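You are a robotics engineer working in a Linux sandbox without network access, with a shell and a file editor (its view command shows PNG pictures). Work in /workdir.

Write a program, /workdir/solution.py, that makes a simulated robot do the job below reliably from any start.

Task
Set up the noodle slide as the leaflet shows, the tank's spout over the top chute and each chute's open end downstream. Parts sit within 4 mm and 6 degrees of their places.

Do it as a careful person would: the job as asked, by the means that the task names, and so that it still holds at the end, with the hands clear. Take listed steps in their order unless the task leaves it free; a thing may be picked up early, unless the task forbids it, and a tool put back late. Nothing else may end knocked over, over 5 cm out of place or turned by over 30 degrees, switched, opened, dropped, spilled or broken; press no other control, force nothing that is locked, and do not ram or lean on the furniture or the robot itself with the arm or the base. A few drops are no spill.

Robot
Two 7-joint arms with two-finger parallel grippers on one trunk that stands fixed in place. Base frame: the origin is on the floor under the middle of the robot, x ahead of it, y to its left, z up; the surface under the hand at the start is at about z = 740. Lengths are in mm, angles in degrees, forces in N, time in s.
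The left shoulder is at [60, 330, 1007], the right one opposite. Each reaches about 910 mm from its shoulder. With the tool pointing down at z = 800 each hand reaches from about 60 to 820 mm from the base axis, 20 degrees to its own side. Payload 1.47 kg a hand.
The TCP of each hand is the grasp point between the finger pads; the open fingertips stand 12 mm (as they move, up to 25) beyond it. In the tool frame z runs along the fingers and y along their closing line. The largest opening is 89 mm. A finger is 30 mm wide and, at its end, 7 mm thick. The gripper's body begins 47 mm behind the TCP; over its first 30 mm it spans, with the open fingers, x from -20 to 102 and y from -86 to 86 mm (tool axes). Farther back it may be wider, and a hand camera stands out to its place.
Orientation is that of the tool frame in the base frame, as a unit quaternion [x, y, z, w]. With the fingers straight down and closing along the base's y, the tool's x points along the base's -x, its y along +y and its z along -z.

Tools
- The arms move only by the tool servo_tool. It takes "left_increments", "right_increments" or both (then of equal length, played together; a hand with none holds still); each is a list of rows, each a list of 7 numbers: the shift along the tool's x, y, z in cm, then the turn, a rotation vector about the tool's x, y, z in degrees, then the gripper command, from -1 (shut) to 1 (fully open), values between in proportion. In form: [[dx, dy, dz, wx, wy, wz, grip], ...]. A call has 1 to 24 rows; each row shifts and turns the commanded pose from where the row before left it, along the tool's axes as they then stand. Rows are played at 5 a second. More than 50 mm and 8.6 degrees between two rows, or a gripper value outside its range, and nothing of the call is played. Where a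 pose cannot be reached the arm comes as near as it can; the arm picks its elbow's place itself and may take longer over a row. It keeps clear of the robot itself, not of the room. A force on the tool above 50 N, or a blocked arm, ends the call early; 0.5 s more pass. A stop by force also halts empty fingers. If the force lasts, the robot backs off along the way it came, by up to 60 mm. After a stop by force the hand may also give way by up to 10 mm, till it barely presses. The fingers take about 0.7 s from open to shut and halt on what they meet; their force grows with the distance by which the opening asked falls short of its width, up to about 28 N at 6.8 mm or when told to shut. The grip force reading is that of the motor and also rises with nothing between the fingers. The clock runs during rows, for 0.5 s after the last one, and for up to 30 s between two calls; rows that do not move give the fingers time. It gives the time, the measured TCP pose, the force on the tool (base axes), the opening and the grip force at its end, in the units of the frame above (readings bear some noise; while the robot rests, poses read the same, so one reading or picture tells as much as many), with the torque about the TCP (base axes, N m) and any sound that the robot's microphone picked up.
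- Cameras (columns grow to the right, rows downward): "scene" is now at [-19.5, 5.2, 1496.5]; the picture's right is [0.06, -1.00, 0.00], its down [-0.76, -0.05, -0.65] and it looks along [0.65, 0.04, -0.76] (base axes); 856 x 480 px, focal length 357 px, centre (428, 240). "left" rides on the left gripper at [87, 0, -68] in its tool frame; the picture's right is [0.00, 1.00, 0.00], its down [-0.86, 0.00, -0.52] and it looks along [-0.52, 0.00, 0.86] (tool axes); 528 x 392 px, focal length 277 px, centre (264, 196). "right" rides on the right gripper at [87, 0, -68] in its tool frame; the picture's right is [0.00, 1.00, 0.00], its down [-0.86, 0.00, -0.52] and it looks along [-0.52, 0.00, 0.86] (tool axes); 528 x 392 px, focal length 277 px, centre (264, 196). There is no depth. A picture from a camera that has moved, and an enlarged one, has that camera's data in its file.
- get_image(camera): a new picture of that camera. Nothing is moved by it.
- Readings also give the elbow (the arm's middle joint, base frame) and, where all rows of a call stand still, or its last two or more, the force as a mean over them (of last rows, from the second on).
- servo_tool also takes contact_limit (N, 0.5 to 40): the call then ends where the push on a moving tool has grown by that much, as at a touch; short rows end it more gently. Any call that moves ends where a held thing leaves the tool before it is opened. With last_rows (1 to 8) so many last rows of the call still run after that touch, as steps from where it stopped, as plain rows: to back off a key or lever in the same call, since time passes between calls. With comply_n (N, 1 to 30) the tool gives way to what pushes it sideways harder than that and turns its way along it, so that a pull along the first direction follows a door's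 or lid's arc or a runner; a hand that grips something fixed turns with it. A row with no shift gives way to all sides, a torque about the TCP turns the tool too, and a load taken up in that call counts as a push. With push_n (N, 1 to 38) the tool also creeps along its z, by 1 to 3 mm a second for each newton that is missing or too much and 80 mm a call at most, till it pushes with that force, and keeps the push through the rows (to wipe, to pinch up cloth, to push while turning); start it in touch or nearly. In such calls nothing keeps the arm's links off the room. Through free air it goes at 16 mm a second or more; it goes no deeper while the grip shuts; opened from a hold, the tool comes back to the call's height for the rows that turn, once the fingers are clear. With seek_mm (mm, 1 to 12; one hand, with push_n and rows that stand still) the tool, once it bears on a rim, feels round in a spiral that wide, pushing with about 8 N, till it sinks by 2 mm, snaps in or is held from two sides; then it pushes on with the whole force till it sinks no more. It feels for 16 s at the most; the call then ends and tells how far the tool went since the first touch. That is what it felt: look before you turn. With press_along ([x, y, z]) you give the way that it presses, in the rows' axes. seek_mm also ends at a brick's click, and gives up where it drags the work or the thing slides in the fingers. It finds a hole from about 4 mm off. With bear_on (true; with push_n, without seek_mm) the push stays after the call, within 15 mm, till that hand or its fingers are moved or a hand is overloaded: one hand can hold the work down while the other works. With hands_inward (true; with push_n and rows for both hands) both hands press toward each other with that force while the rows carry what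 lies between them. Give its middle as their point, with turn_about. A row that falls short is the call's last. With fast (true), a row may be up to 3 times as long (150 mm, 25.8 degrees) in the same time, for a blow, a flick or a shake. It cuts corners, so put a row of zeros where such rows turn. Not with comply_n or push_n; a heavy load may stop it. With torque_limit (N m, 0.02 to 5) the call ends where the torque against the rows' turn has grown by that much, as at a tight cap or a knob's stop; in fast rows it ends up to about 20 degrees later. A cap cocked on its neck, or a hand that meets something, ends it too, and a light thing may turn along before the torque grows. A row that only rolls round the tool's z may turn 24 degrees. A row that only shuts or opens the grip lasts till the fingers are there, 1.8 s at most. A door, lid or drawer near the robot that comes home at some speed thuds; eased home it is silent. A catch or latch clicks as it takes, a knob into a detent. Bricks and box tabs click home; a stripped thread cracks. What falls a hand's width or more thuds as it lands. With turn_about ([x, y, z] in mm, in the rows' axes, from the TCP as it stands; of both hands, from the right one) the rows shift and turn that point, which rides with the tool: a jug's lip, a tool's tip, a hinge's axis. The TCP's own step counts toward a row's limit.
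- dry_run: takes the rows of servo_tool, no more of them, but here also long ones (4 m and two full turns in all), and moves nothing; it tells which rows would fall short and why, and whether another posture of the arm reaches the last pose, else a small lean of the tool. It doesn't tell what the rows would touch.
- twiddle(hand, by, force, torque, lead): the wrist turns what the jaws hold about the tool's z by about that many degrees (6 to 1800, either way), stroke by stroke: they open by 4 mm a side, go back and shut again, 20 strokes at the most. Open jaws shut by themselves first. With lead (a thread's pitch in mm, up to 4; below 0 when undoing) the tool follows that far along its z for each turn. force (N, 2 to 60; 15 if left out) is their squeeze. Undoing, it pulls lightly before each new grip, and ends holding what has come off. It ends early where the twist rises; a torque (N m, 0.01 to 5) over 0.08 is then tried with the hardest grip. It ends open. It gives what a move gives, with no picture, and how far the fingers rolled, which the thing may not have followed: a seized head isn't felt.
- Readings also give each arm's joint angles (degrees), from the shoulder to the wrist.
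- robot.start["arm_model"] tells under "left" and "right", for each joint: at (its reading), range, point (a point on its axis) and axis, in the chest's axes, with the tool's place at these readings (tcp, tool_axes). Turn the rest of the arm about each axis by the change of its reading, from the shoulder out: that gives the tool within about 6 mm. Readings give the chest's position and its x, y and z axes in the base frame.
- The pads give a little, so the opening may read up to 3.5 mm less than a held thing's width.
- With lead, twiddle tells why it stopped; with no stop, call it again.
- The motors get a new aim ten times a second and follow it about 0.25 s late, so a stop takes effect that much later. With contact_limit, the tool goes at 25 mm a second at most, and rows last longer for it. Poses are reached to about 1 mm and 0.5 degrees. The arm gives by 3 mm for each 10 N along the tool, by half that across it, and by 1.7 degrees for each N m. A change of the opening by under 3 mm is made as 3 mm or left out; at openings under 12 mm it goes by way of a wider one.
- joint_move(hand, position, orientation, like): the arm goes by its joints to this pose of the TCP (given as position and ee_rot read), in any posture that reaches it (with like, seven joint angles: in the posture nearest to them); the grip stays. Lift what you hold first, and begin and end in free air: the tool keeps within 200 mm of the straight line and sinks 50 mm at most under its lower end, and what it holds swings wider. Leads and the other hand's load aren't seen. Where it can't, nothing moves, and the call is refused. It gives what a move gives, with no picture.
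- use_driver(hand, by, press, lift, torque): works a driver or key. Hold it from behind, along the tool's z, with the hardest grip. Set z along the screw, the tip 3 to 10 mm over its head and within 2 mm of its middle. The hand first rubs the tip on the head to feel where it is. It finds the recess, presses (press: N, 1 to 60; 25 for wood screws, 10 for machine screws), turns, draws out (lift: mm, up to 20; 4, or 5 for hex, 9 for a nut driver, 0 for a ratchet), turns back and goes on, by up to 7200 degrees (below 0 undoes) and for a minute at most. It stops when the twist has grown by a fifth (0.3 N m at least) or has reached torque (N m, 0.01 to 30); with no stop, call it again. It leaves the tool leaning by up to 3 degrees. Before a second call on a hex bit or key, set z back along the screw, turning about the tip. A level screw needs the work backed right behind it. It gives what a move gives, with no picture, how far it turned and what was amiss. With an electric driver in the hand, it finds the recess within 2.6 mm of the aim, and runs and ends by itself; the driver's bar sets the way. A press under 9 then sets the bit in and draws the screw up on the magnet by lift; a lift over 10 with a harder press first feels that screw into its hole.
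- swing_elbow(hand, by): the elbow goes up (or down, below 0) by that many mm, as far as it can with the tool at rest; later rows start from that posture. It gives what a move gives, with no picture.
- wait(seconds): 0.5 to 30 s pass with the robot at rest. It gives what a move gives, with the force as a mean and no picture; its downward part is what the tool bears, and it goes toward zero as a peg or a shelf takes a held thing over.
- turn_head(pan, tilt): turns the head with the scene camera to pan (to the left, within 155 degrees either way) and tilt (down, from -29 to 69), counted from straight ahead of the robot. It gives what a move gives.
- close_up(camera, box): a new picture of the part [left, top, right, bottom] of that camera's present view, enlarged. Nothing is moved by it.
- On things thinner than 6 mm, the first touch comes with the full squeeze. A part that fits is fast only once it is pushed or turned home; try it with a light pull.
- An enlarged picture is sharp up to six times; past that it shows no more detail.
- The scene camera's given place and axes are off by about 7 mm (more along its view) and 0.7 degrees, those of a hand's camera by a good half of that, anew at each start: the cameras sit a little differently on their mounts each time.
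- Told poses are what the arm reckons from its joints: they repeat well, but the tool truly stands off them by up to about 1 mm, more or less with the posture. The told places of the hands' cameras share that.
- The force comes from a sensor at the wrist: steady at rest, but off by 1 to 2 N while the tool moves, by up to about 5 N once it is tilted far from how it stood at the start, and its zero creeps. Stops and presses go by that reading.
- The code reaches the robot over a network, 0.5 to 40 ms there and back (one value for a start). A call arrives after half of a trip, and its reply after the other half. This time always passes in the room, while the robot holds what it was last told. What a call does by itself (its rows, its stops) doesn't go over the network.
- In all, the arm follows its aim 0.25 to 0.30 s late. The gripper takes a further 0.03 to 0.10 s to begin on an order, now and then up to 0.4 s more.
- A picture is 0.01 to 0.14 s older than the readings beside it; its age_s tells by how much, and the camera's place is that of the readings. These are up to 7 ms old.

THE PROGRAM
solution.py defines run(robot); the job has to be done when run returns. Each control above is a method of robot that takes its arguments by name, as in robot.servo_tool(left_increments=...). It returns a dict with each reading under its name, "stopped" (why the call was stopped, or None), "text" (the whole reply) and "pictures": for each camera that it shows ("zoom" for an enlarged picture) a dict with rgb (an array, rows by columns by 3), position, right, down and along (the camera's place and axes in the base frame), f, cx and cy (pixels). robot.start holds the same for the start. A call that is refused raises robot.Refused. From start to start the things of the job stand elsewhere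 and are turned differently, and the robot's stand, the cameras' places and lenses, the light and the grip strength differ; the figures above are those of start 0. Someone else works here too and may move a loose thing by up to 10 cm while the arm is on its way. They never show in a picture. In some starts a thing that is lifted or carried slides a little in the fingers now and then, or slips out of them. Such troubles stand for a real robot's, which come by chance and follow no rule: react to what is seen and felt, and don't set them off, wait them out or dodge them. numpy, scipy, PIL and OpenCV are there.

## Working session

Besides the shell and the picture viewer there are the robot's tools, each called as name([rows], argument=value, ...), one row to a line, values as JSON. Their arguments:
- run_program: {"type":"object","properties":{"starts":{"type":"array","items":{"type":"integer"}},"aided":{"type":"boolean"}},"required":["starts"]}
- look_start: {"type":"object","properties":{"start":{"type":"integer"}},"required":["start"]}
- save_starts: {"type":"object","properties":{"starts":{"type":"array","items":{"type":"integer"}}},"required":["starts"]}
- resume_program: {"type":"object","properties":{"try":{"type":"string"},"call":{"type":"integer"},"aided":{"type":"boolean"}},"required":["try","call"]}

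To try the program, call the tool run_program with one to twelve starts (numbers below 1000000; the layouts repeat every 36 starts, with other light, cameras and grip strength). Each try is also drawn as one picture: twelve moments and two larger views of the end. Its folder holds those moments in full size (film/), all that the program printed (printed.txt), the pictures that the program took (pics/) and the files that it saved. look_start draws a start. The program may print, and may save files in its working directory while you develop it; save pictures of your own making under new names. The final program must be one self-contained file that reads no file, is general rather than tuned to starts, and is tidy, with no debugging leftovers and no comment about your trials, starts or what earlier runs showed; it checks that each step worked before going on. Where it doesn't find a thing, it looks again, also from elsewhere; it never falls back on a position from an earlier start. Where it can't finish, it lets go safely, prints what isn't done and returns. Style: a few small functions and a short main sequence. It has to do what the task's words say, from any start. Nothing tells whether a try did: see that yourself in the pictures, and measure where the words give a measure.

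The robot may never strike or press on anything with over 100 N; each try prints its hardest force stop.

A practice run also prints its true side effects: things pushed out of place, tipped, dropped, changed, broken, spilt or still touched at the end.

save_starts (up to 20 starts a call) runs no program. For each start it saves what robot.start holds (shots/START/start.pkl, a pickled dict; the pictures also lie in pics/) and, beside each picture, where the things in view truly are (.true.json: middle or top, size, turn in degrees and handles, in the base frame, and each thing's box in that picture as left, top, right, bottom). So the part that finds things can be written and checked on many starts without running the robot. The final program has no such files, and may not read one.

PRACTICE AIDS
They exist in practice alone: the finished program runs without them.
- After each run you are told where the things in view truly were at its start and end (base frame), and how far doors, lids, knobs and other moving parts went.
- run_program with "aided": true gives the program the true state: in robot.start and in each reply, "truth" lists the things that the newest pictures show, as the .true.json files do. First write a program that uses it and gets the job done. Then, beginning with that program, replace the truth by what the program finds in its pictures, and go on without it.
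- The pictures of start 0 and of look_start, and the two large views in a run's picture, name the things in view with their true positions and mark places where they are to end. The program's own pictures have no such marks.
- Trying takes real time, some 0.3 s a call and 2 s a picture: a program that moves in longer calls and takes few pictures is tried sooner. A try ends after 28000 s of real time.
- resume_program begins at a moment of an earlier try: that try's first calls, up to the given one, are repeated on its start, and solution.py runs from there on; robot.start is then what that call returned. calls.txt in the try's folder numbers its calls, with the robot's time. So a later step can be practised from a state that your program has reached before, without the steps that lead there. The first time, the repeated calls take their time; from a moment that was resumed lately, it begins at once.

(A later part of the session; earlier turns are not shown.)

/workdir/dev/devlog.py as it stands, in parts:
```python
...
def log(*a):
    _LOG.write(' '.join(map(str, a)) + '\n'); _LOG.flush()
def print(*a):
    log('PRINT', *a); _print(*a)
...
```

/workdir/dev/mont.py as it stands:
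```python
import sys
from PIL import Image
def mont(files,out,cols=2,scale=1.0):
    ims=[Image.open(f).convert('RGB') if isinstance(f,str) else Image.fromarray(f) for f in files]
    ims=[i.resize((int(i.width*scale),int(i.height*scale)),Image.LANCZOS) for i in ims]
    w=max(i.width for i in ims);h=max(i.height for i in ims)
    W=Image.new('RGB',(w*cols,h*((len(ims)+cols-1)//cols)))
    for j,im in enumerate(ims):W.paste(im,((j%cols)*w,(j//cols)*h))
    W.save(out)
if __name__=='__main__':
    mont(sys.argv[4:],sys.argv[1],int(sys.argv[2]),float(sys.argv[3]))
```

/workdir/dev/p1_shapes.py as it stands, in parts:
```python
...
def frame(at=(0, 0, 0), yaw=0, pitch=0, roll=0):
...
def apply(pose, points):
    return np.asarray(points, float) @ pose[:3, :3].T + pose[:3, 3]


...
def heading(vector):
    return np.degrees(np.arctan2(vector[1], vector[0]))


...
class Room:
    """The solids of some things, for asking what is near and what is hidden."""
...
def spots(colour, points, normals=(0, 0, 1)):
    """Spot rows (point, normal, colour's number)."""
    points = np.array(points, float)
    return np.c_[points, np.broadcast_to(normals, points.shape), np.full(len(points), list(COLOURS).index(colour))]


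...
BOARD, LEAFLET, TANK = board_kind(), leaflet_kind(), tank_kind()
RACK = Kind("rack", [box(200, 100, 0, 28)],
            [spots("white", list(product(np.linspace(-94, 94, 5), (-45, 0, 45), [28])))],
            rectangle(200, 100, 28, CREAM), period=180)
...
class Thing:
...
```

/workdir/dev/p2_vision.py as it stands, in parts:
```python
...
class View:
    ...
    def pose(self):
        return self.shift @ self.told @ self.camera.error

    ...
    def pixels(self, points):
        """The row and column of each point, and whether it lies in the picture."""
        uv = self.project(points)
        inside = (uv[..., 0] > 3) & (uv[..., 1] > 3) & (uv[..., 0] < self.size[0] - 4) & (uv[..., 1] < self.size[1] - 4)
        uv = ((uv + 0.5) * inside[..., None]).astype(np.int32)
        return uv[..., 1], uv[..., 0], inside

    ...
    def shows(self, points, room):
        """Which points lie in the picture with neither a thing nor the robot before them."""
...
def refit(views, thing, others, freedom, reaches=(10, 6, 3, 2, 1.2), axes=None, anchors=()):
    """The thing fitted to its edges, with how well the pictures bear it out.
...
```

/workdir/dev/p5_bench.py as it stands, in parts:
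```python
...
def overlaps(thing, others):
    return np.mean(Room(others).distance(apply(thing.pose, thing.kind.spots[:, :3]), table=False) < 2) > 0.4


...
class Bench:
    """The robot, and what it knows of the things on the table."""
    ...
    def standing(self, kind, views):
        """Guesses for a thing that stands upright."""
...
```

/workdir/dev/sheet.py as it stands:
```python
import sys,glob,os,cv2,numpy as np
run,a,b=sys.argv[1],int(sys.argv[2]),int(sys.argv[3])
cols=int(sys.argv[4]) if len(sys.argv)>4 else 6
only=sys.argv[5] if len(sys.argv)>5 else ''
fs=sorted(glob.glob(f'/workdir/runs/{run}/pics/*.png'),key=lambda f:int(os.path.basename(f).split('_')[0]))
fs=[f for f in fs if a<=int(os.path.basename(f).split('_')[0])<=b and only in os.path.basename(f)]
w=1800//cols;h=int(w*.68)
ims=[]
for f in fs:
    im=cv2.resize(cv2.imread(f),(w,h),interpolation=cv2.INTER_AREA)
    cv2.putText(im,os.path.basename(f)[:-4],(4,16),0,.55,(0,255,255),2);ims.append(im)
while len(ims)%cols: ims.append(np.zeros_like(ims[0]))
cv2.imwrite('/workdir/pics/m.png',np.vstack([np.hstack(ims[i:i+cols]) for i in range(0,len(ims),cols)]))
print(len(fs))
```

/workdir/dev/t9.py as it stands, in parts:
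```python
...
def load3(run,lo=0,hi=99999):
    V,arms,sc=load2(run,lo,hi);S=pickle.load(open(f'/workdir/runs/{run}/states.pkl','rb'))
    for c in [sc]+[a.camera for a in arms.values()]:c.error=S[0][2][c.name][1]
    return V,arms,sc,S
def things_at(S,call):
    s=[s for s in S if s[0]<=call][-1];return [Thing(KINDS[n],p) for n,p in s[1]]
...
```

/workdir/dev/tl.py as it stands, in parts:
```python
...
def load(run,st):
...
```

View /workdir/pics/m.png

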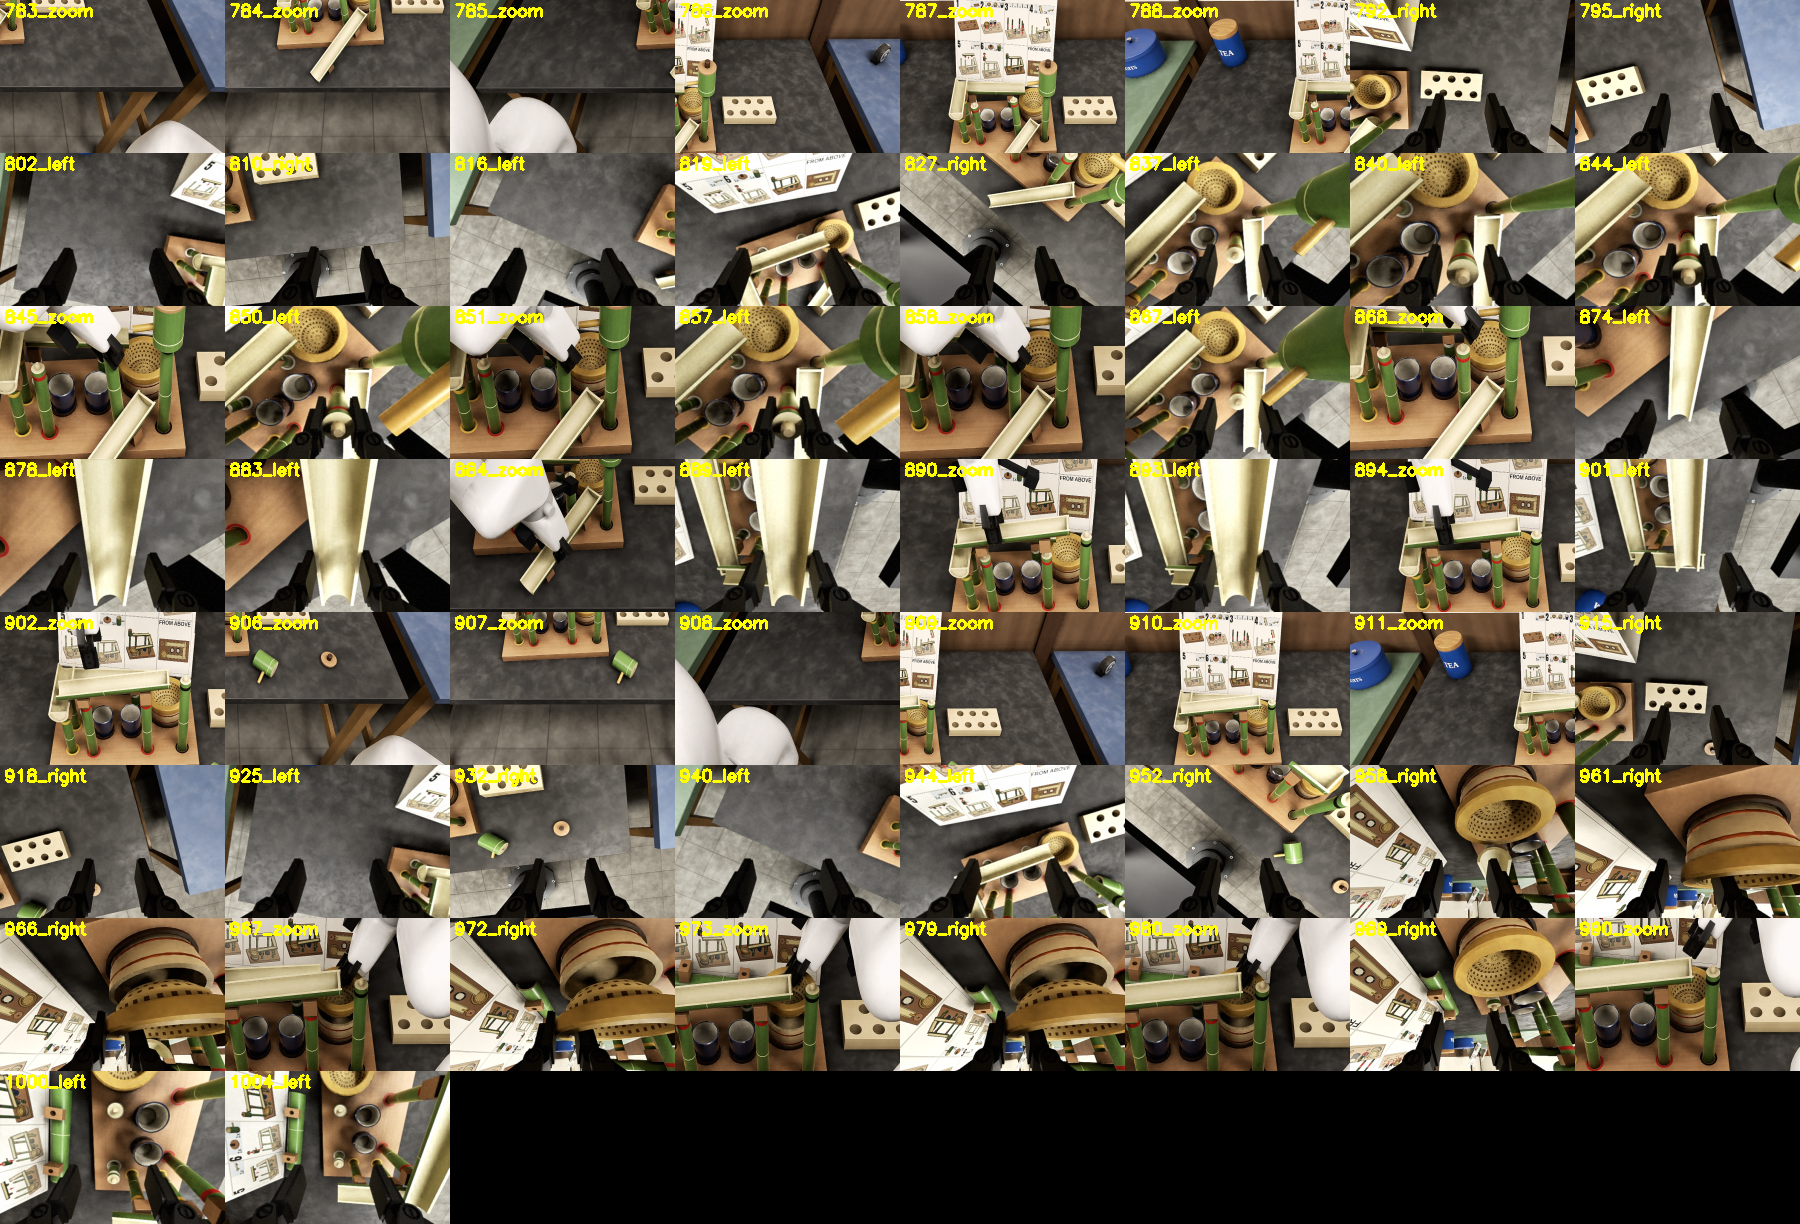

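```bash
cd /workdir && python3 dev/sheet.py 032_start32 365 560 7; grep -n "MOVE\|PRINT" runs/033_start32/log.txt | cut -c1-150
```

```text
55
84:MOVE pail right cost 4 sink 5 [   3.  434. -218.   -3.   -0.    0.] [473.6  43.7 764. ] cpu 118
142:MOVE strainer right cost 5 sink 26 [ -15.  438. -220.   30.   -0.    0.] [473.7  43.9 783. ] cpu 120
198:MOVE cup right cost 2 sink 5 [  23.  323. -217.    7.   -0.    0.] [527.9 -54.1 764. ] cpu 122
249:MOVE cup right cost 2 sink 5 [  -7.  320. -217.    7.   -0.    0.] [ 531. -128.  764.] cpu 123
297:MOVE short post right cost 10 sink 18 [  26.  695. -197.   49.   12.    0.] [ 469.4 -184.7  746. ] cpu 126
349:MOVE longest post right cost 10 sink 18 [-13. 610. -61.  -2.  12.  -0.] [582.2  80.4 746. ] cpu 131
406:MOVE medium post right cost 8 sink 18 [ -17.  571. -153.  -43.   -0.    0.] [ 585.4 -204.7  746. ] cpu 134
414:PRINT the medium post is not where it was
463:MOVE medium post right cost 10 sink 18 [ -16.  564. -146.  -67.   -0.   -0.] [ 585.4 -204.7  746. ] cpu 167
520:MOVE medium post right cost 7 sink 18 [ -12.  564. -153.   12.   -0.    0.] [ 515.4 -207.7  746. ] cpu 169
531:PRINT the medium post is not where it was
545:MOVE medium post right cost 15 sink 18 [ -12.  562. -152. -108.   -0.    0.] [ 515.4 -207.7  746. ] cpu 173
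590:MOVE long post right cost 9 sink 18 [  -4.  608. -103.   58.   -0.    0.] [586.   -9.5 746. ] cpu 175
643:MOVE long post right cost 7 sink 18 [  -8.  608. -103.  -22.   -0.   -0.] [ 592.  -149.4  746. ] cpu 177
689:MOVE short post left cost 21 sink 18 [ -26.  688. -197.   -4.   -0.    0.] [463.4 -44.8 746. ] cpu 179
751:MOVE long chute left cost 6 sink 10.0 [ -11.  484. -220.   -0.   -0.    0.] [ 466.1 -115.2  824. ] cpu 181
766:PRINT stopped in row 4 (left hand): the held thing left the tool; the commanded pose is now the measured one
781:MOVE long chute left cost 25 sink 10.0 [   1.  699. -220.  112.   -0.    0.] [ 466.1 -115.2  824. ] cpu 193
837:MOVE short chute left cost 38 sink 10.0 [   9.  379. -221.  -64.   25.    0.] [ 550.8 -206.1  868. ] cpu 196
893:MOVE long chute right cost 46 sink 10.0 [  51.  742. -221.  -65.   25.    0.] [589.  -79.3 912. ] cpu 207
955:MOVE tank left cost 3 sink 10.0 [  11.  519. -207.  -56.   -0.    0.] [583.   80.2 954. ] cpu 209
1004:MOVE lid right cost 63 sink 7 [ -37.  499. -223.   37.   25.    0.] [ 583.7   80.4 1017. ] cpu 210
1061:PRINT The noodle slide is set up.
```

View /workdir/pics/m.png

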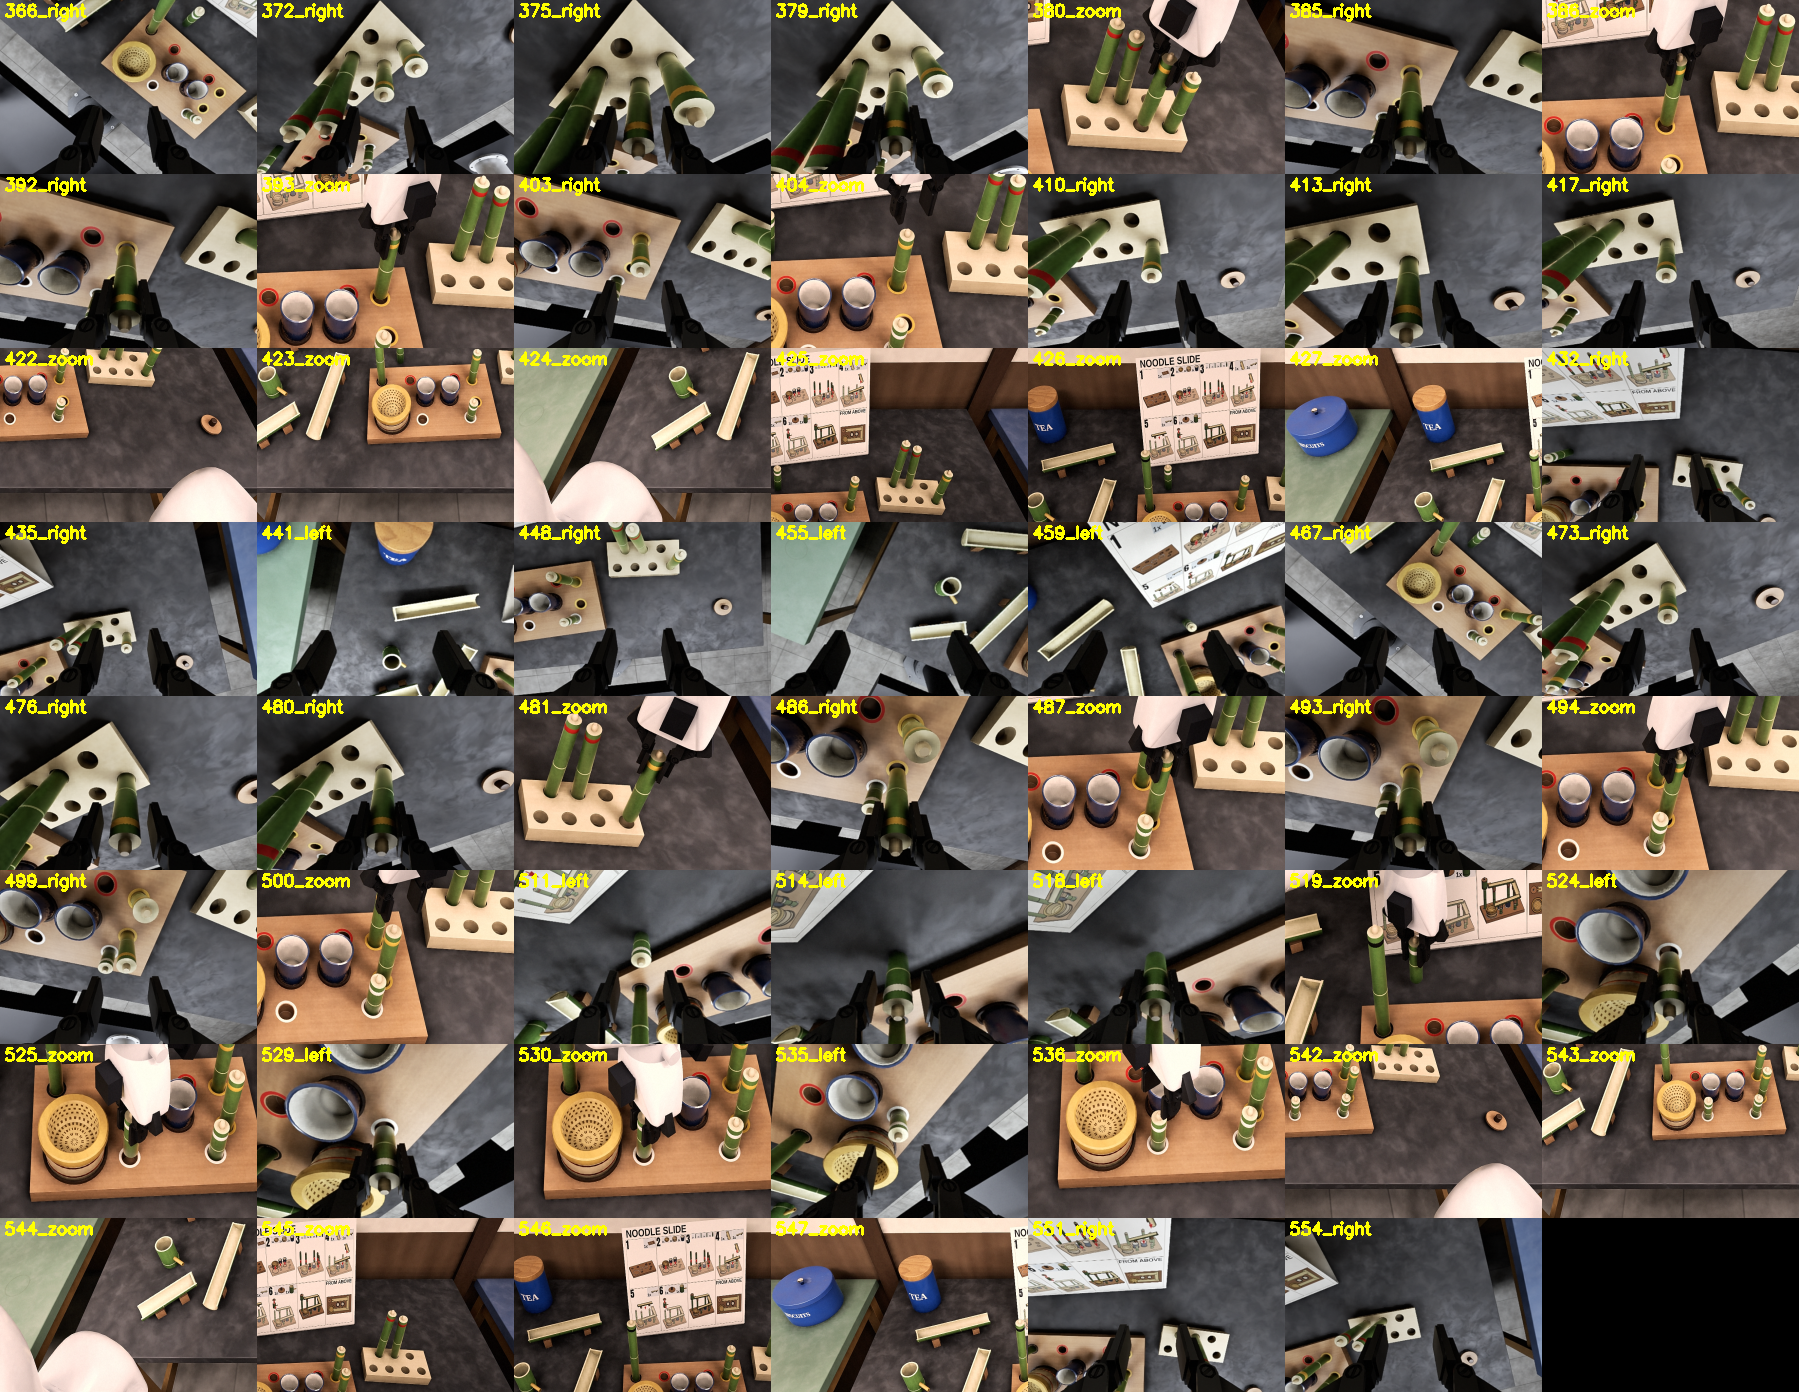

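```bash
cd /workdir && sed -n 84,470p runs/033_start32/log.txt | grep -n "T \[.*\(medium\|long bamboo post\)\|MOVE\|PRINT\|FIT.*\(medium\|long post\|rack\)" | cut -c1-330 | head -40
```

```text
1:MOVE pail right cost 4 sink 5 [   3.  434. -218.   -3.   -0.    0.] [473.6  43.7 764. ] cpu 118
59:MOVE strainer right cost 5 sink 26 [ -15.  438. -220.   30.   -0.    0.] [473.7  43.9 783. ] cpu 120
115:MOVE cup right cost 2 sink 5 [  23.  323. -217.    7.   -0.    0.] [527.9 -54.1 764. ] cpu 122
166:MOVE cup right cost 2 sink 5 [  -7.  320. -217.    7.   -0.    0.] [ 531. -128.  764.] cpu 123
214:MOVE short post right cost 10 sink 18 [  26.  695. -197.   49.   12.    0.] [ 469.4 -184.7  746. ] cpu 126
266:MOVE longest post right cost 10 sink 18 [-13. 610. -61.  -2.  12.  -0.] [582.2  80.4 746. ] cpu 131
323:MOVE medium post right cost 8 sink 18 [ -17.  571. -153.  -43.   -0.    0.] [ 585.4 -204.7  746. ] cpu 134
330:    FIT38 follow_thing medium post sup 0.23 n120 [0.2 0.1 0.2] d [-1.66 -1.96 -0.05  0.    0.    0.  ] at [ 605.9 -495.5  740. ] tilt 0.0 sh [0. 0. 0.]
331:PRINT the medium post is not where it was
344:    FIT39 check rack sup 0.46 n26 [0.9] d [0.   0.03 0.   0.   0.   0.02] at [434.  808.6 740. ] tilt 0.0 sh [0. 0. 0.]
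380:MOVE medium post right cost 10 sink 18 [ -16.  564. -146.  -67.   -0.   -0.] [ 585.4 -204.7  746. ] cpu 167
386:    FIT40 follow_thing medium post sup 0.66 n119 [0.8 0.9 0.4] d [-0.31 -0.6   0.3  -0.    0.   -0.  ] at [ 600.1 -488.5  747.3] tilt 0.5 sh [0. 0. 0.]
```

```bash
cd /workdir && sed -n 1,84p runs/033_start32/log.txt | grep -v "get_image" | cut -c1-200 | head -70; python3 - <<'E'
import pickle,numpy as np
S=pickle.load(open('/workdir/runs/033_start32/states.pkl','rb'))
for i in (0,7,9):
  print(S[i][0])
  for n,p in S[i][1]:
    if 'post' in n or n in('rack','tin'): print('  ',n,p[:3,3].round(1),np.degrees(np.arccos(p[2,2])).round(1), np.degrees(np.arctan2(p[1,0],p[0,0])).round())
E
```

```text
  c1 t=1.4 servo n=4 l [442.1, 136.0, 1179.9] q [  76   -8  -43   88   -6   98 -148] F [-0.4, -0.1, 0.0] w 88.9    
  c2 t=5.1 joint n=0 l [229.7, 679.7, 1150.4] q [-63 -15  -1 103   0  92   0] F [-0.3, -0.5, 0.2] w 88.9    
  c3 t=6.1 servo n=2 r [411.0, -274.3, 1179.8] q [  91  -41  -47   99  -30  109 -138] F [0.0, -0.2, -0.2] w 88.9    
  c4 t=9.9 joint n=0 r [229.7, -680.3, 1149.3] q [-64 -15   0 102   0  93   0] F [-0.1, 0.2, 0.2] w 88.9    
  c5 t=10.9 turn_ n=0 r [230.0, -680.1, 1149.6] q [-63 -15   0 102   0  93   0] F [0.3, -0.1, -0.2] w 88.9    
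    FIT0 find_board board sup 0.80 n590 [1.  0.5 1.  1.  0.9] d [-1.42  0.14  3.39 -0.18 -0.25  0.38] at [526.6 -75.9 743.4] tilt 0.3 sh [0. 0. 0.]
  c7 close_up {'camera': 'scene', 'box': [355, 203, 549, 312]}
    FIT1 find_board board sup 1.00 n590 [1. 1. 1. 1. 1.] d [ 2.24 -0.03 -3.1  -0.22  0.09 -0.04] at [528.8 -76.  740.3] tilt 0.4 sh [0. 0. 0.]
  c8 t=18.8 servo n=24 l [564.3, 93.2, 1150.8] q [  1  26  39  57 -16 102 103] F [0.2, 0.1, 0.3] w 88.9    
  c9 t=20.2 servo n=4 l [507.8, -46.3, 1151.0] q [ 24  36  36  40 -21 108 118] F [0.0, 0.2, 0.1] w 88.9    
  c10 t=21.4 servo n=3 l [508.3, -45.8, 1040.4] q [ 10  27  42  75 -18  84 120] F [-0.2, 0.0, 0.0] w 88.9    
  c11 t=22.4 wait n=0 r [230.0, -679.8, 1150.1] q [-63 -15   0 102   0  93   0] F [0.0, -0.3, 0.0] w 88.9    
  c13 t=26.0 servo n=15 l [508.4, -46.0, 1039.9] q [ -1  34  61  75 -30  87  17] F [0.1, 0.2, 0.0] w 88.9    
  c14 t=27.0 wait n=0 r [230.0, -679.8, 1150.1] q [-63 -15  -1 102   0  93   0] F [-0.2, -0.1, 0.1] w 88.9    
  c16 t=30.6 servo n=15 l [508.3, -46.3, 1040.1] q [ -7  45  79  74 -44  94 -86] F [-0.4, 0.2, -0.3] w 88.9    
  c17 t=31.6 wait n=0 r [230.0, -679.8, 1150.1] q [-63 -15  -1 102   0  93   0] F [-0.2, -0.2, 0.1] w 88.9    
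  c19 t=33.2 servo n=3 l [508.7, -46.2, 1149.7] q [ 16  45  71  37 -47 115 -94] F [-0.2, 0.2, 0.1] w 88.9    
  c20 t=38.7 servo n=24 l [354.7, 634.7, 1150.2] q [-146   24  119   95  -21   97   -1] F [-0.1, 0.3, -0.1] w 88.9    
  c21 t=40.3 servo n=5 l [231.7, 680.7, 1150.8] q [-158   39  126  100  -32  104   30] F [0.1, 0.2, 0.0] w 88.9    
  c22 t=41.0 servo n=1 l [230.2, 679.6, 1149.7] q [-158   39  126  100  -32  104   31] F [0.1, 0.4, 0.2] w 88.9    
  c23 t=44.3 joint n=0 l [230.4, 679.5, 1150.3] q [-64 -15   0 102   0  93   0] F [-0.2, 0.3, 0.0] w 88.9    
  c24 t=49.1 servo n=21 r [508.3, -105.7, 1150.2] q [-16  11  50  77  -9  96 116] F [-0.2, 0.1, -0.1] w 88.9    
  c25 t=50.2 servo n=3 r [508.4, -104.6, 1039.3] q [-18   6  48 100  -5  76 113] F [0.1, 0.2, 0.2] w 88.9    
  c26 t=51.3 wait n=0 r [508.5, -105.0, 1039.7] q [-18   6  48 100  -4  76 113] F [-0.1, -0.2, 0.2] w 88.9    
  c28 t=54.9 servo n=15 r [509.5, -106.7, 1040.1] q [-27   8  57  99  -7  76   5] F [0.1, 0.0, 0.0] w 88.9    
  c29 t=55.9 wait n=0 r [509.5, -106.7, 1040.2] q [-27   8  57  99  -7  76   5] F [0.2, 0.0, 0.1] w 88.9    
  c31 t=59.5 servo n=15 r [509.0, -106.1, 1040.1] q [ -41   13   74  100  -12   77 -101] F [0.1, -0.3, -0.1] w 88.9    
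  c32 t=60.5 wait n=0 r [508.8, -106.0, 1040.1] q [ -41   13   74  100  -12   77 -101] F [0.0, 0.0, 0.2] w 88.9    
  c34 t=71.9 servo n=3 r [509.2, -105.9, 1149.9] q [-31  17  71  78 -16  96 -99] F [0.2, -0.8, 0.1] w 88.9    
  c35 t=77.2 servo n=24 r [298.0, -655.2, 1153.4] q [-89 -14  29  99   7  93 -19] F [0.0, 0.1, 0.0] w 88.9    
  c36 t=78.4 servo n=3 r [232.1, -680.8, 1153.4] q [-93 -16  24 102   6  93  -6] F [0.3, -0.4, 0.1] w 88.9    
  c37 t=79.2 servo n=1 r [230.4, -679.9, 1149.8] q [-93 -17  23 102   7  93  -7] F [0.0, -0.4, 0.0] w 88.9    
  c38 t=80.6 joint n=0 r [230.3, -680.1, 1149.7] q [-64 -15   0 103   0  92   0] F [-0.2, -0.1, 0.2] w 88.9    
  c39 close_up {'camera': 'scene', 'box': [435, 215, 687, 357]}
  c40 close_up {'camera': 'scene', 'box': [282, 216, 534, 357]}
  c41 close_up {'camera': 'scene', 'box': [130, 216, 383, 357]}
  c42 close_up {'camera': 'scene', 'box': [416, 112, 668, 253]}
  c43 close_up {'camera': 'scene', 'box': [285, 112, 537, 254]}
  c44 close_up {'camera': 'scene', 'box': [155, 113, 407, 254]}
  c45 t=115.8 servo n=22 r [746.7, -282.8, 1151.3] q [-15  29  30  60 -17  70   8] F [-0.2, -0.6, -0.5] w 88.9    
  c46 t=117.2 servo n=3 r [744.9, -279.9, 1056.6] q [-18  26  29  81 -16  52   9] F [-0.2, -0.3, -0.2] w 88.9    
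  c47 t=118.2 wait n=0 r [745.1, -279.9, 1057.2] q [-18  26  29  81 -16  52   9] F [-0.1, -0.1, 0.1] w 88.9    
  c49 t=121.4 servo n=7 r [675.9, -498.7, 1057.7] q [-37  14  24  96  -8  47   4] F [-0.4, -0.4, 0.1] w 88.9    
  c50 t=122.4 wait n=0 r [676.0, -498.6, 1057.6] q [-37  14  24  96  -8  47   4] F [-0.2, -0.1, -0.1] w 88.9    
  c52 t=125.1 servo n=3 r [676.9, -498.6, 1150.9] q [-35  14  24  79  -8  62   4] F [-0.3, 0.0, 0.1] w 88.9    
  c53 t=128.9 servo n=16 r [229.6, -679.6, 1150.0] q [-64 -15   0 102   0  93   0] F [-0.7, -0.5, -0.2] w 88.9    
  c54 t=132.9 servo n=17 l [715.4, 480.9, 1151.6] q [-30  24  25  67 -12  67   6] F [-1.3, 0.4, -0.6] w 88.9    
  c55 t=134.2 servo n=3 l [715.6, 478.6, 1058.1] q [-32  21  23  86 -12  50   7] F [-1.2, 0.3, -0.8] w 88.9    
  c56 t=135.2 wait n=0 r [230.2, -680.0, 1150.1] q [-64 -15   0 102   0  93   0] F [-0.1, -0.1, -0.1] w 88.9    
  c58 t=137.2 servo n=3 l [715.5, 479.2, 1149.8] q [-29  23  23  68 -11  66   6] F [-1.2, 0.0, -0.3] w 88.9    
  c59 t=141.1 servo n=17 l [230.3, 680.4, 1150.8] q [-63 -15   0 102   0  93   0] F [-0.3, -0.1, -0.3] w 88.9    
  c60 t=143.9 servo n=11 r [465.2, -379.7, 1150.8] q [-37 -35  21 124  18  64 -14] F [-0.8, -0.2, -0.1] w 88.9    
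  c61 t=145.1 servo n=3 r [465.7, -378.7, 1057.0] q [-35 -36  24 140  21  50 -16] F [-0.4, 0.1, 0.1] w 88.9    
  c62 t=146.1 wait n=0 r [464.9, -378.6, 1057.2] q [-35 -36  24 140  21  50 -16] F [0.0, 0.0, 0.1] w 88.9    
  c64 t=148.1 servo n=3 r [464.9, -379.4, 1149.5] q [-36 -35  20 125  17  64 -14] F [-0.3, 0.0, -0.2] w 88.9    
  c65 t=150.9 servo n=11 r [230.7, -680.5, 1149.9] q [-64 -15   0 102   0  93   0] F [-0.3, 0.0, 0.3] w 88.9    
  c66 t=153.1 servo n=8 l [445.1, 517.5, 1151.0] q [-45 -29  14 122  10  62  -8] F [-1.0, 0.1, -0.7] w 88.9    
  c67 t=154.3 servo n=3 l [447.0, 517.8, 1058.4] q [-43 -29  15 137  12  46 -10] F [-1.1, 0.3, -0.3] w 88.9    
  c68 t=155.3 wait n=0 r [230.9, -680.3, 1149.3] q [-64 -15   0 102   0  93   0] F [0.0, -0.4, 0.0] w 88.9    
  c70 t=159.7 servo n=16 l [746.2, 103.3, 1058.9] q [ -4  36  35  67 -25  58  12] F [-0.9, 0.5, -0.6] w 88.9    
  c71 t=160.5 servo n=1 l [745.2, 100.5, 1058.4] q [ -4  36  35  67 -25  58  12] F [-0.9, 0.3, -0.5] w 88.9    
  c72 t=161.5 wait n=0 r [230.9, -680.3, 1149.3] q [-64 -15   0 102   0  93   0] F [0.0, -0.1, 0.0] w 88.9    
  c74 t=163.7 servo n=3 l [745.7, 100.2, 1149.7] q [  6  43  33  37 -25  78   7] F [-1.2, 0.4, -0.1] w 88.9    
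  c75 t=169.1 servo n=24 l [328.7, 677.3, 1150.0] q [-58  -9   5  97   1  88  -1] F [-0.4, 0.2, -0.6] w 88.9    
  c76 t=170.4 servo n=4 l [231.7, 681.6, 1150.7] q [-67 -14   2 102   1  93  -1] F [-0.5, 0.2, -0.4] w 88.9    
  c77 t=171.2 servo n=1 l [230.8, 680.6, 1150.0] q [-67 -15   2 102   0  92   0] F [-0.5, 0.1, -0.4] w 88.9    
  c78 t=176.4 servo n=23 r [397.6, -4.3, 1148.5] q [-13 -30  42 115  28  65 -21] F [-0.1, -0.4, 0.2] w 88.9    
  c79 t=177.6 servo n=3 r [396.7, -2.6, 1057.4] q [-11 -31  47 130  34  50 -25] F [-0.7, -0.6, -0.2] w 88.9    
  c80 t=178.6 wait n=0 r [396.9, -3.0, 1057.6] q [-11 -31  47 130  34  50 -25] F [-0.3, -0.2, -0.2] w 88.9    
MOVE pail right cost 4 sink 5 [   3.  434. -218.   -3.   -0.    0.] [473.6  43.7 764. ] cpu 118
81
   rack [434.  808.6 740. ] 0.0 90.0
   tin [918.  486.1 740. ] 0.0 0.0
   medium post [ 607.5 -493.5  740.1] 0.0 0.0
   short post [675.6  23.7 740. ] 0.0 0.0
   short post [683.8 -21.6 740. ] 0.0 0.0
   medium post [ 612.7 -444.4  739.8] 0.0 0.0
   longest post [ 655.4 -469.4  746. ] 0.1 0.0
   long post [ 660.8 -419.6  746. ] 0.1 -1.0
   long post [ 666.  -369.8  745.9] 0.1 9.0
340
   rack [434.  808.6 740. ] 0.0 90.0
   tin [918.  486.1 740. ] 0.0 0.0
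   short post [675.6  23.7 740. ] 0.0 0.0
   short post [ 469.  -184.8  746.1] 0.1 -58.0
   medium post [ 612.7 -444.4  739.8] 0.0 0.0
   longest post [582.4  80.  745.7] 0.2 47.0
   long post [ 660.8 -419.6  746. ] 0.1 -1.0
   long post [ 666.  -369.8  745.9] 0.1 9.0
   medium post [ 600.4 -487.9  747. ] 0.5 6.0
397
   rack [434.  808.6 740. ] 0.0 90.0
   tin [918.  486.1 740. ] 0.0 0.0
   short post [675.6  23.7 740. ] 0.0 0.0
   short post [ 469.  -184.8  746.1] 0.1 -58.0
   longest post [582.4  80.  745.7] 0.2 47.0
   long post [ 660.8 -419.6  746. ] 0.1 -1.0
   long post [ 666.  -369.8  745.9] 0.1 9.0
   medium post [ 585.1 -204.7  746.8] 0.1 107.0
   medium post [ 611.1 -442.3  741. ] 0.0 0.0
```

```bash
cd /workdir/dev && cat t9.py | head -40; cat l2.py | head -30; python3 - <<'E'
import pickle,numpy as np,glob
for f in sorted(glob.glob('/workdir/runs/02[6-9]_*/states.pkl'))+sorted(glob.glob('/workdir/runs/033_*/states.pkl')):
    S=pickle.load(open(f,'rb'))
    if not S: continue
    T=S[0][1]; b=[p for n,p in T if n=='board'][0][:2,3]
    r=[p for n,p in T if n=='rack']; t=[p for n,p in T if n=='tin']
    P=np.array([p[:3,3] for n,p in T if n in('long post','longest post','medium post')])
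    allp=np.array([p[:2,3] for n,p in T if n not in('rack','tin','leaflet')])-b
    print(f.split('/')[3],b.round(),[(x[:2,3]-b).round() for x in r],[(x[:2,3]-b).round() for x in t],P[:,2].round().astype(int),'y',allp[:,1].min().round(),allp[:,1].max().round())
E
```

```text
from tl import *
KINDS={k.name:k for k in SEARCH_ORDER+TOPPLED}
def load3(run,lo=0,hi=99999):
    V,arms,sc=load2(run,lo,hi);S=pickle.load(open(f'/workdir/runs/{run}/states.pkl','rb'))
    for c in [sc]+[a.camera for a in arms.values()]:c.error=S[0][2][c.name][1]
    return V,arms,sc,S
def things_at(S,call):
    s=[s for s in S if s[0]<=call][-1];return [Thing(KINDS[n],p) for n,p in s[1]]
def crop(v,t,oth,half=75,draw_=True,size=300):
    c=v.project(t.middle);k=v.focal/norm(t.middle-v.pose[:3,3]);h=half*k;K=size/2/h
    M=np.array([[K,0,size/2-K*c[0]],[0,K,size/2-K*c[1]]]);im=cv2.warpAffine(v.rgb.clip(0,255).astype(np.uint8),M,(size,size),flags=cv2.INTER_CUBIC)
    if draw_:
      for m in matches_for([v],t,oth):
        for p in v.project(apply(t.pose,m.edges[:,:3])):cv2.circle(im,tuple(((M@np.r_[p,1])*16).astype(int).tolist()),16,(255,0,255),-1,cv2.LINE_AA,4)
    return im
if __name__=="__main__":
    V,arms,sc,S=load3('009_start0')
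    out=[]
    for v in V:
        if S[1][0]<v.call<S[3][0] and v.truth:
            t=[t for t in v.truth if t['name']=='woven strainer']
            if not t:continue
            t=t[0];th=Thing(STRAINER,frame(np.array(t['centre'])-(0,0,20)))
            print(v.call,v.camera.name,t['centre'],t['tilt'])
            out.append(crop(v,th,[],80,size=400))
    mont(out[:16],'/workdir/pics/m.png',4)
from fv import *
V,arms,sc,S=load3('027_start37',720,767)
B=Bench.__new__(Bench);B.things=[t for t in things_at(S,720) if t.kind is not LID]
B.arms=arms;B.failures=[];B.ground=[t.pose[:2,3] for t in things_at(S,S[0][0])]
t0=time.time();n=len(B.things);ims=[]
B.search(LID,V,V);print('standing',len(B.things)-n)
B.search(LID,V,V,True);print(time.time()-t0)
for t in B.things[n:]:
    print(t.kind.name,t.certainty,t.support,t.in_sight,t.colours,t.middle,tilt(t.pose),t.pose[:3,0])
    ims+=[crop2(v,t,B.others(t),size=400) for v in V if v.pixels(t.middle[None])[2][0]][:4]
    t0=time.time()
    for m in sorted(rightings(B,t),key=lambda m:m.cost)[:4]:print(m.cost,m.arm.side,m.arm.polar(m.take).round(),m.arm.polar(m.goal@inv(t.pose)@m.take).round(),m.goal[:3,3].round(),tilt(m.goal),heading(m.goal[:3,0]))
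    print(time.time()-t0)
    for yaw in range(0,360,45):
      for roll in (140,180):
        t.pose=frame((420,-250,740),yaw)@lying(t.kind,roll=roll);m=min(rightings(B,t),key=lambda m:m.cost)
        print(yaw,roll,'%.0f'%m.cost,m.arm.side,m.arm.polar(m.take).round(),m.arm.polar(m.goal@inv(t.pose)@m.take).round(),'%.0f'%tilt(m.goal),flush=True)
mont(ims,'/workdir/pics/m.png',4)
026_start80 [463.  30.] [array([ 105., -320.])] [array([407., 557.])] [746 746 746 747 747] y -283.0 518.0
027_start37 [556.   9.] [array([ 116., -351.])] [array([411., 528.])] [746 746 746 746 746] y -592.0 442.0
027_start38 [578.  47.] [array([ 147., -368.])] [array([390., 541.])] [746 746 746 746 746] y -554.0 523.0
027_start40 [531.  95.] [array([  76., -266.])] [array([387., 594.])] [746 746 746 746 746] y -486.0 476.0
027_start43 [510. 146.] [array([  93., -375.])] [array([358., 544.])] [746 746 746 746 746] y -569.0 478.0
027_start44 [464.  30.] [array([ 107., -320.])] [array([402., 560.])] [746 746 746 746 746] y -412.0 517.0
027_start47 [592.  -6.] [array([ 147., -351.])] [array([373., 544.])] [746 746 746 746 746] y -557.0 497.0
028_start44 [464.  30.] [array([ 107., -320.])] [array([403., 559.])] [746 746 746 746 746] y -412.0 517.0
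028_start48 [563.  60.] [array([ 188., -344.])] [array([402., 530.])] [746 746 746 746 746] y -469.0 509.0
028_start56 [474.  29.] [array([  99., -347.])] [array([395., 558.])] [746 746 746 746 746] y -535.0 510.0
028_start58 [560. 131.] [array([ 137., -357.])] [array([405., 559.])] [746 746 746 746 746] y -525.0 465.0
028_start59 [582. 124.] [array([ 136., -313.])] [array([436., 565.])] [746 746 746 746 746] y -538.0 513.0
028_start61 [532. 127.] [array([  99., -346.])] [array([384., 561.])] [746 746 746 746 746] y -432.0 512.0
028_start63 [525. 197.] [array([ 176., -348.])] [array([441., 540.])] [746 746 746 746 746] y -530.0 514.0
028_start65 [576.  53.] [array([  86., -356.])] [array([341., 534.])] [746 746 746 746 746] y -553.0 446.0
029_start49 [520.  39.] [array([ 104., -325.])] [array([394., 550.])] [746 746 746 746 746] y -503.0 516.0
029_start50 [530.  59.] [array([ 146., -339.])] [array([439., 528.])] [746 746 746 746 746] y -528.0 483.0
029_start51 [567.  64.] [array([  94., -345.])] [array([401., 524.])] [746 746 746 746 746] y -552.0 475.0
029_start52 [478.  82.] [array([ 141., -322.])] [array([440., 557.])] [746 746 746 746 746] y -544.0 495.0
029_start53 [615. 160.] [array([  63., -325.])] [array([352., 529.])] [746 746 746 746 746] y -574.0 487.0
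029_start54 [594. 155.] [array([  17., -318.])] [array([321., 535.])] [746 746 746 746 746] y -443.0 468.0
029_start60 [520.  90.] [array([  92., -327.])] [array([396., 549.])] [746 746 746 746 746] y -513.0 484.0
029_start64 [530. 111.] [array([  35., -396.])] [array([336., 528.])] [746 746 746 746 746] y -526.0 469.0
029_start72 [580.  82.] [array([  82., -366.])] [array([390., 504.])] [746 746 746 746 746] y -534.0 453.0
029_start75 [531. 124.] [array([ 134., -350.])] [array([388., 564.])] [746 746 746 746 746] y -566.0 516.0
033_start31 [645.  95.] [array([  74., -335.])] [array([371., 544.])] [746 746 746 746 746] y -516.0 462.0
033_start32 [527. -72.] [array([-93., 881.])] [array([391., 558.])] [740 740 746 746 746] y -560.0 499.0
```

```bash
cd /workdir/dev && cat tl.py | head -40; cat > r1.py <<'E'
from fv import *
for run in sys.argv[1:]:
    V,arms,sc,S=load3(run,30,60)
    V=[v for v in V if v.camera.name=='scene'][:6]
    B=Bench.__new__(Bench);B.things=[t for t in things_at(S,S[0][0]) if t.kind in(BOARD,LEAFLET)]
    t0=time.time()
    H=[Thing(RACK,p) for p in B.standing(RACK,V)]
    F=[refit(V,t,B.things,(8,8,.3,0,0,5),(8,4,2,1.2)) for t in H if not overlaps(t,B.things)]
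    print(run,len(H),time.time()-t0,sc.gains)
    for t in sorted(F,key=lambda t:-t.certainty)[:5]:print('  ',t.pose[:2,3].round(),round(heading(t.pose[:3,0])),'%.2f %.2f %d'%(t.certainty,t.support,t.in_sight),np.round(t.colours,2))
    if 'start32' in run:
        t=refit(V,Thing(RACK,frame((633,-440,740),-96)),B.things,(8,8,.3,0,0,5),(8,4,2,1.2))
        print('true',t.pose[:2,3].round(),round(heading(t.pose[:3,0])),'%.2f %.2f %d'%(t.certainty,t.support,t.in_sight),np.round(t.colours,2))
        for v in V:
            r,c,i=v.pixels(apply(t.pose,RACK.spots[:,:3]))
            if i.any():
                x=v.rgb[r[i],c[i]]+4;print(np.median(np.log(x[:,0]/x[:,1])),np.median(np.log(x[:,2]/x[:,1])),np.median(x.mean(1)))
E
python3 r1.py 033_start32 033_start31 029_start49
```

```text
"test helpers"
import pickle,json,glob,time,sys
import numpy as np,cv2
np.set_printoptions(precision=2,suppress=True,linewidth=170)
from mont import mont
for f in sorted(glob.glob('/workdir/dev/p[0-9]_*.py')):exec(compile(open(f).read(),f,'exec'),globals())
NAMES={'noodle slide board':BOARD,'short bamboo post':POSTS['white'],'medium bamboo post':POSTS['yellow'],'long bamboo post':POSTS['red'],'longest bamboo post':POSTS['black'],'long bamboo chute':LONG_CHUTE,'short bamboo chute':SHORT_CHUTE,'catch pail':PAIL,'woven strainer':STRAINER,'dipping cup':CUP,'bamboo water tank':TANK,'tank lid':LID}
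def true_things(tr):
    out=[]
    for t in tr:
        if t['name'] not in NAMES:continue
        k=NAMES[t['name']];T=frame([*t['centre'][:2],t['foot_top_z'][0]],t['yaw'])
        if k is TANK:T=T@frame((-17.5,0,0))
        out.append(Thing(k,T))
    return out
def start_truth(st):
    th={}
    for c in ['scene','left','right']:
        for t in json.load(open(f'/workdir/shots/{st}/pics/000_{c}.true.json'))['things']:th[(t['name'],tuple(t['centre']))]=t
    return true_things(th.values())
def load(run,st):
    L=pickle.load(open(f'/workdir/runs/{run}/log.pkl','rb'));S=pickle.load(open(f'/workdir/shots/{st}/start.pkl','rb'))
    cams={n:Camera(n) for n in('scene','left','right')}
    for n,c in cams.items():c.balance(S['pictures'][n])
    V=[];last=S
    for n,k,r in L:
        if 'left_position' in r:last=r
        if n in('get_image','close_up'):
            v=View(list(r['pictures'].values())[0],cams[k['camera']]);v.reply=last;V.append(v)
    return V,cams
def draw(v,things,others=(),k=1):
    im=cv2.resize(v.rgb.clip(0,255).astype(np.uint8),None,fx=k,fy=k,interpolation=cv2.INTER_CUBIC)
    for t in things:
        for m in matches_for([v],t,[o for o in list(things)+list(others) if o is not t]):
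            for p in v.project(apply(t.pose,m.edges[:,:3])):cv2.circle(im,tuple((((p+.5)*k-.5)*16).astype(int).tolist()),18,(255,0,255),-1,cv2.LINE_AA,4)
    return im

class FakeRobot:
    def __init__(s,start):s.start=start
def load2(run,lo=0,hi=99999):
033_start32 48 2.0561776161193848 [0.89 1.04 1.08]
   [434. 809.] 90 0.46 0.46 26 [0.91]
   [393. 809.] 90 0.46 0.55 20 [0.96]
   [374. 765.] 90 0.43 0.52 21 [0.66]
   [476. 809.] 90 0.33 0.33 36 [0.89]
   [584. 808.] 90 0.33 0.33 73 [0.7]
true [ 632. -443.] -96 0.06 0.31 121 [0.14]
0.139381 -0.21393357 164.46092
0.15578867 -0.25468978 184.71944
0.14141114 -0.26693755 130.78224
0.13455178 -0.21582137 191.36235
033_start31 48 2.748103141784668 [0.92 1.   1.09]
   [ 719. -240.] 90 0.82 0.83 132 [0.69]
   [ 719. -240.] 90 0.82 0.83 132 [0.69]
   [603. 406.] 6 0.35 0.40 136 [0.61]
   [603. 406.] 6 0.35 0.40 136 [0.61]
   [ 661. -184.] 168 0.33 0.36 154 [0.65]
029_start49 48 2.868429183959961 [0.91 1.01 1.1 ]
   [ 624. -286.] 94 0.60 0.84 160 [0.5]
   [ 624. -286.] 94 0.60 0.84 160 [0.5]
   [ 624. -286.] 94 0.60 0.84 160 [0.5]
   [ 624. -286.] 94 0.60 0.84 160 [0.5]
   [321. 585.] 131 0.52 0.54 26 [0.68]
```

```bash
cd /workdir/dev && (python3 t33.py 0 > /tmp/old0.txt 2>&1 &) ; cat > r2.py <<'E'
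from fv import *
import os
for run in sorted(os.listdir('/workdir/runs')):
    if run[:3] not in('027','028','029','033') or not os.path.exists(f'/workdir/runs/{run}/log.pkl'):continue
    V,arms,sc,S=load3(run,30,60)
    T=things_at(S,S[0][0]);t=[t for t in T if t.kind is RACK][0]
    if run=='033_start32':t=Thing(RACK,frame((635,-414,740),-96))
    oth=[o for o in T if o.kind is not RACK];X=[]
    for v in V:
        P=apply(t.pose,RACK.spots[:,:3]);r,c,i=v.pixels(P);i&=v.shows(P,Room(oth))
        if v.camera.name=='scene':X+=list(v.rgb[r[i],c[i]]+4)
    x=np.array(X);print(run,np.percentile(np.log(x[:,0]/x[:,1]),[15,85]),np.percentile(np.log(x[:,2]/x[:,1]),[15,85]),np.percentile(x.mean(1),[15,85]),sc.gains,flush=True)
E
timeout 200 python3 r2.py
```

```text
027_start37 [0.02 0.04] [-0.15 -0.11] [177.07 216.27] [0.98 0.97 1.05]
027_start38 [0.02 0.04] [-0.18 -0.1 ] [186.33 223.61] [0.94 1.   1.07]
027_start40 [0.06 0.07] [-0.22 -0.11] [171.38 232.85] [0.92 1.01 1.09]
027_start43 [0.07 0.08] [-0.18 -0.12] [198.04 229.62] [0.89 0.99 1.16]
027_start44 [0.05 0.07] [-0.22 -0.14] [178.36 219.3 ] [0.89 1.   1.13]
027_start47 [0.07 0.1 ] [-0.25 -0.15] [167.5  214.42] [0.97 0.98 1.06]
028_start44 [0.05 0.07] [-0.21 -0.14] [177.38 220.12] [0.89 1.   1.13]
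028_start48 [0.03 0.08] [-0.21 -0.15] [199.58 239.23] [0.94 0.98 1.1 ]
028_start56 [0.05 0.07] [-0.23 -0.14] [182.78 225.35] [1. 1. 1.]
028_start58 [0.02 0.08] [-0.28 -0.13] [142.79 208.04] [1.01 0.98 1.01]
028_start59 [0.04 0.06] [-0.16 -0.11] [216.39 243.86] [0.94 1.   1.07]
028_start61 [0.02 0.07] [-0.23 -0.12] [182.   245.39] [0.95 1.   1.05]
028_start63 [0.07 0.09] [-0.26 -0.13] [156.21 219.88] [0.91 0.99 1.13]
028_start65 [0.09 0.1 ] [-0.14 -0.11] [214.14 230.73] [0.87 1.   1.17]
029_start49 [0.08 0.09] [-0.21 -0.14] [183.37 229.05] [0.91 1.01 1.1 ]
029_start50 [0.03 0.06] [-0.22 -0.11] [168.36 222.75] [0.95 0.98 1.08]
029_start51 [0.03 0.04] [-0.19 -0.12] [189.23 222.14] [0.98 0.98 1.04]
029_start52 [0.03 0.08] [-0.23 -0.14] [187.83 242.19] [0.96 1.   1.05]
029_start53 [0.03 0.04] [-0.14 -0.09] [203.27 227.14] [0.93 0.98 1.1 ]
029_start54 [0.02 0.03] [-0.16 -0.12] [214.37 235.17] [0.91 0.98 1.15]
029_start60 [0.03 0.05] [-0.14 -0.1 ] [176.95 194.95] [0.89 0.99 1.14]
029_start64 [0.06 0.08] [-0.2  -0.12] [172.27 208.51] [0.91 0.98 1.14]
029_start72 [0.03 0.05] [-0.24 -0.12] [158.14 217.64] [0.93 1.   1.08]
029_start75 [0.05 0.05] [-0.18 -0.13] [198.3  229.06] [0.92 1.   1.09]
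033_start31 [0.06 0.07] [-0.17 -0.11] [196.61 226.46] [0.92 1.   1.09]
033_start32 [0.13 0.15] [-0.24 -0.17] [177.12 224.07] [0.89 1.04 1.08]
```

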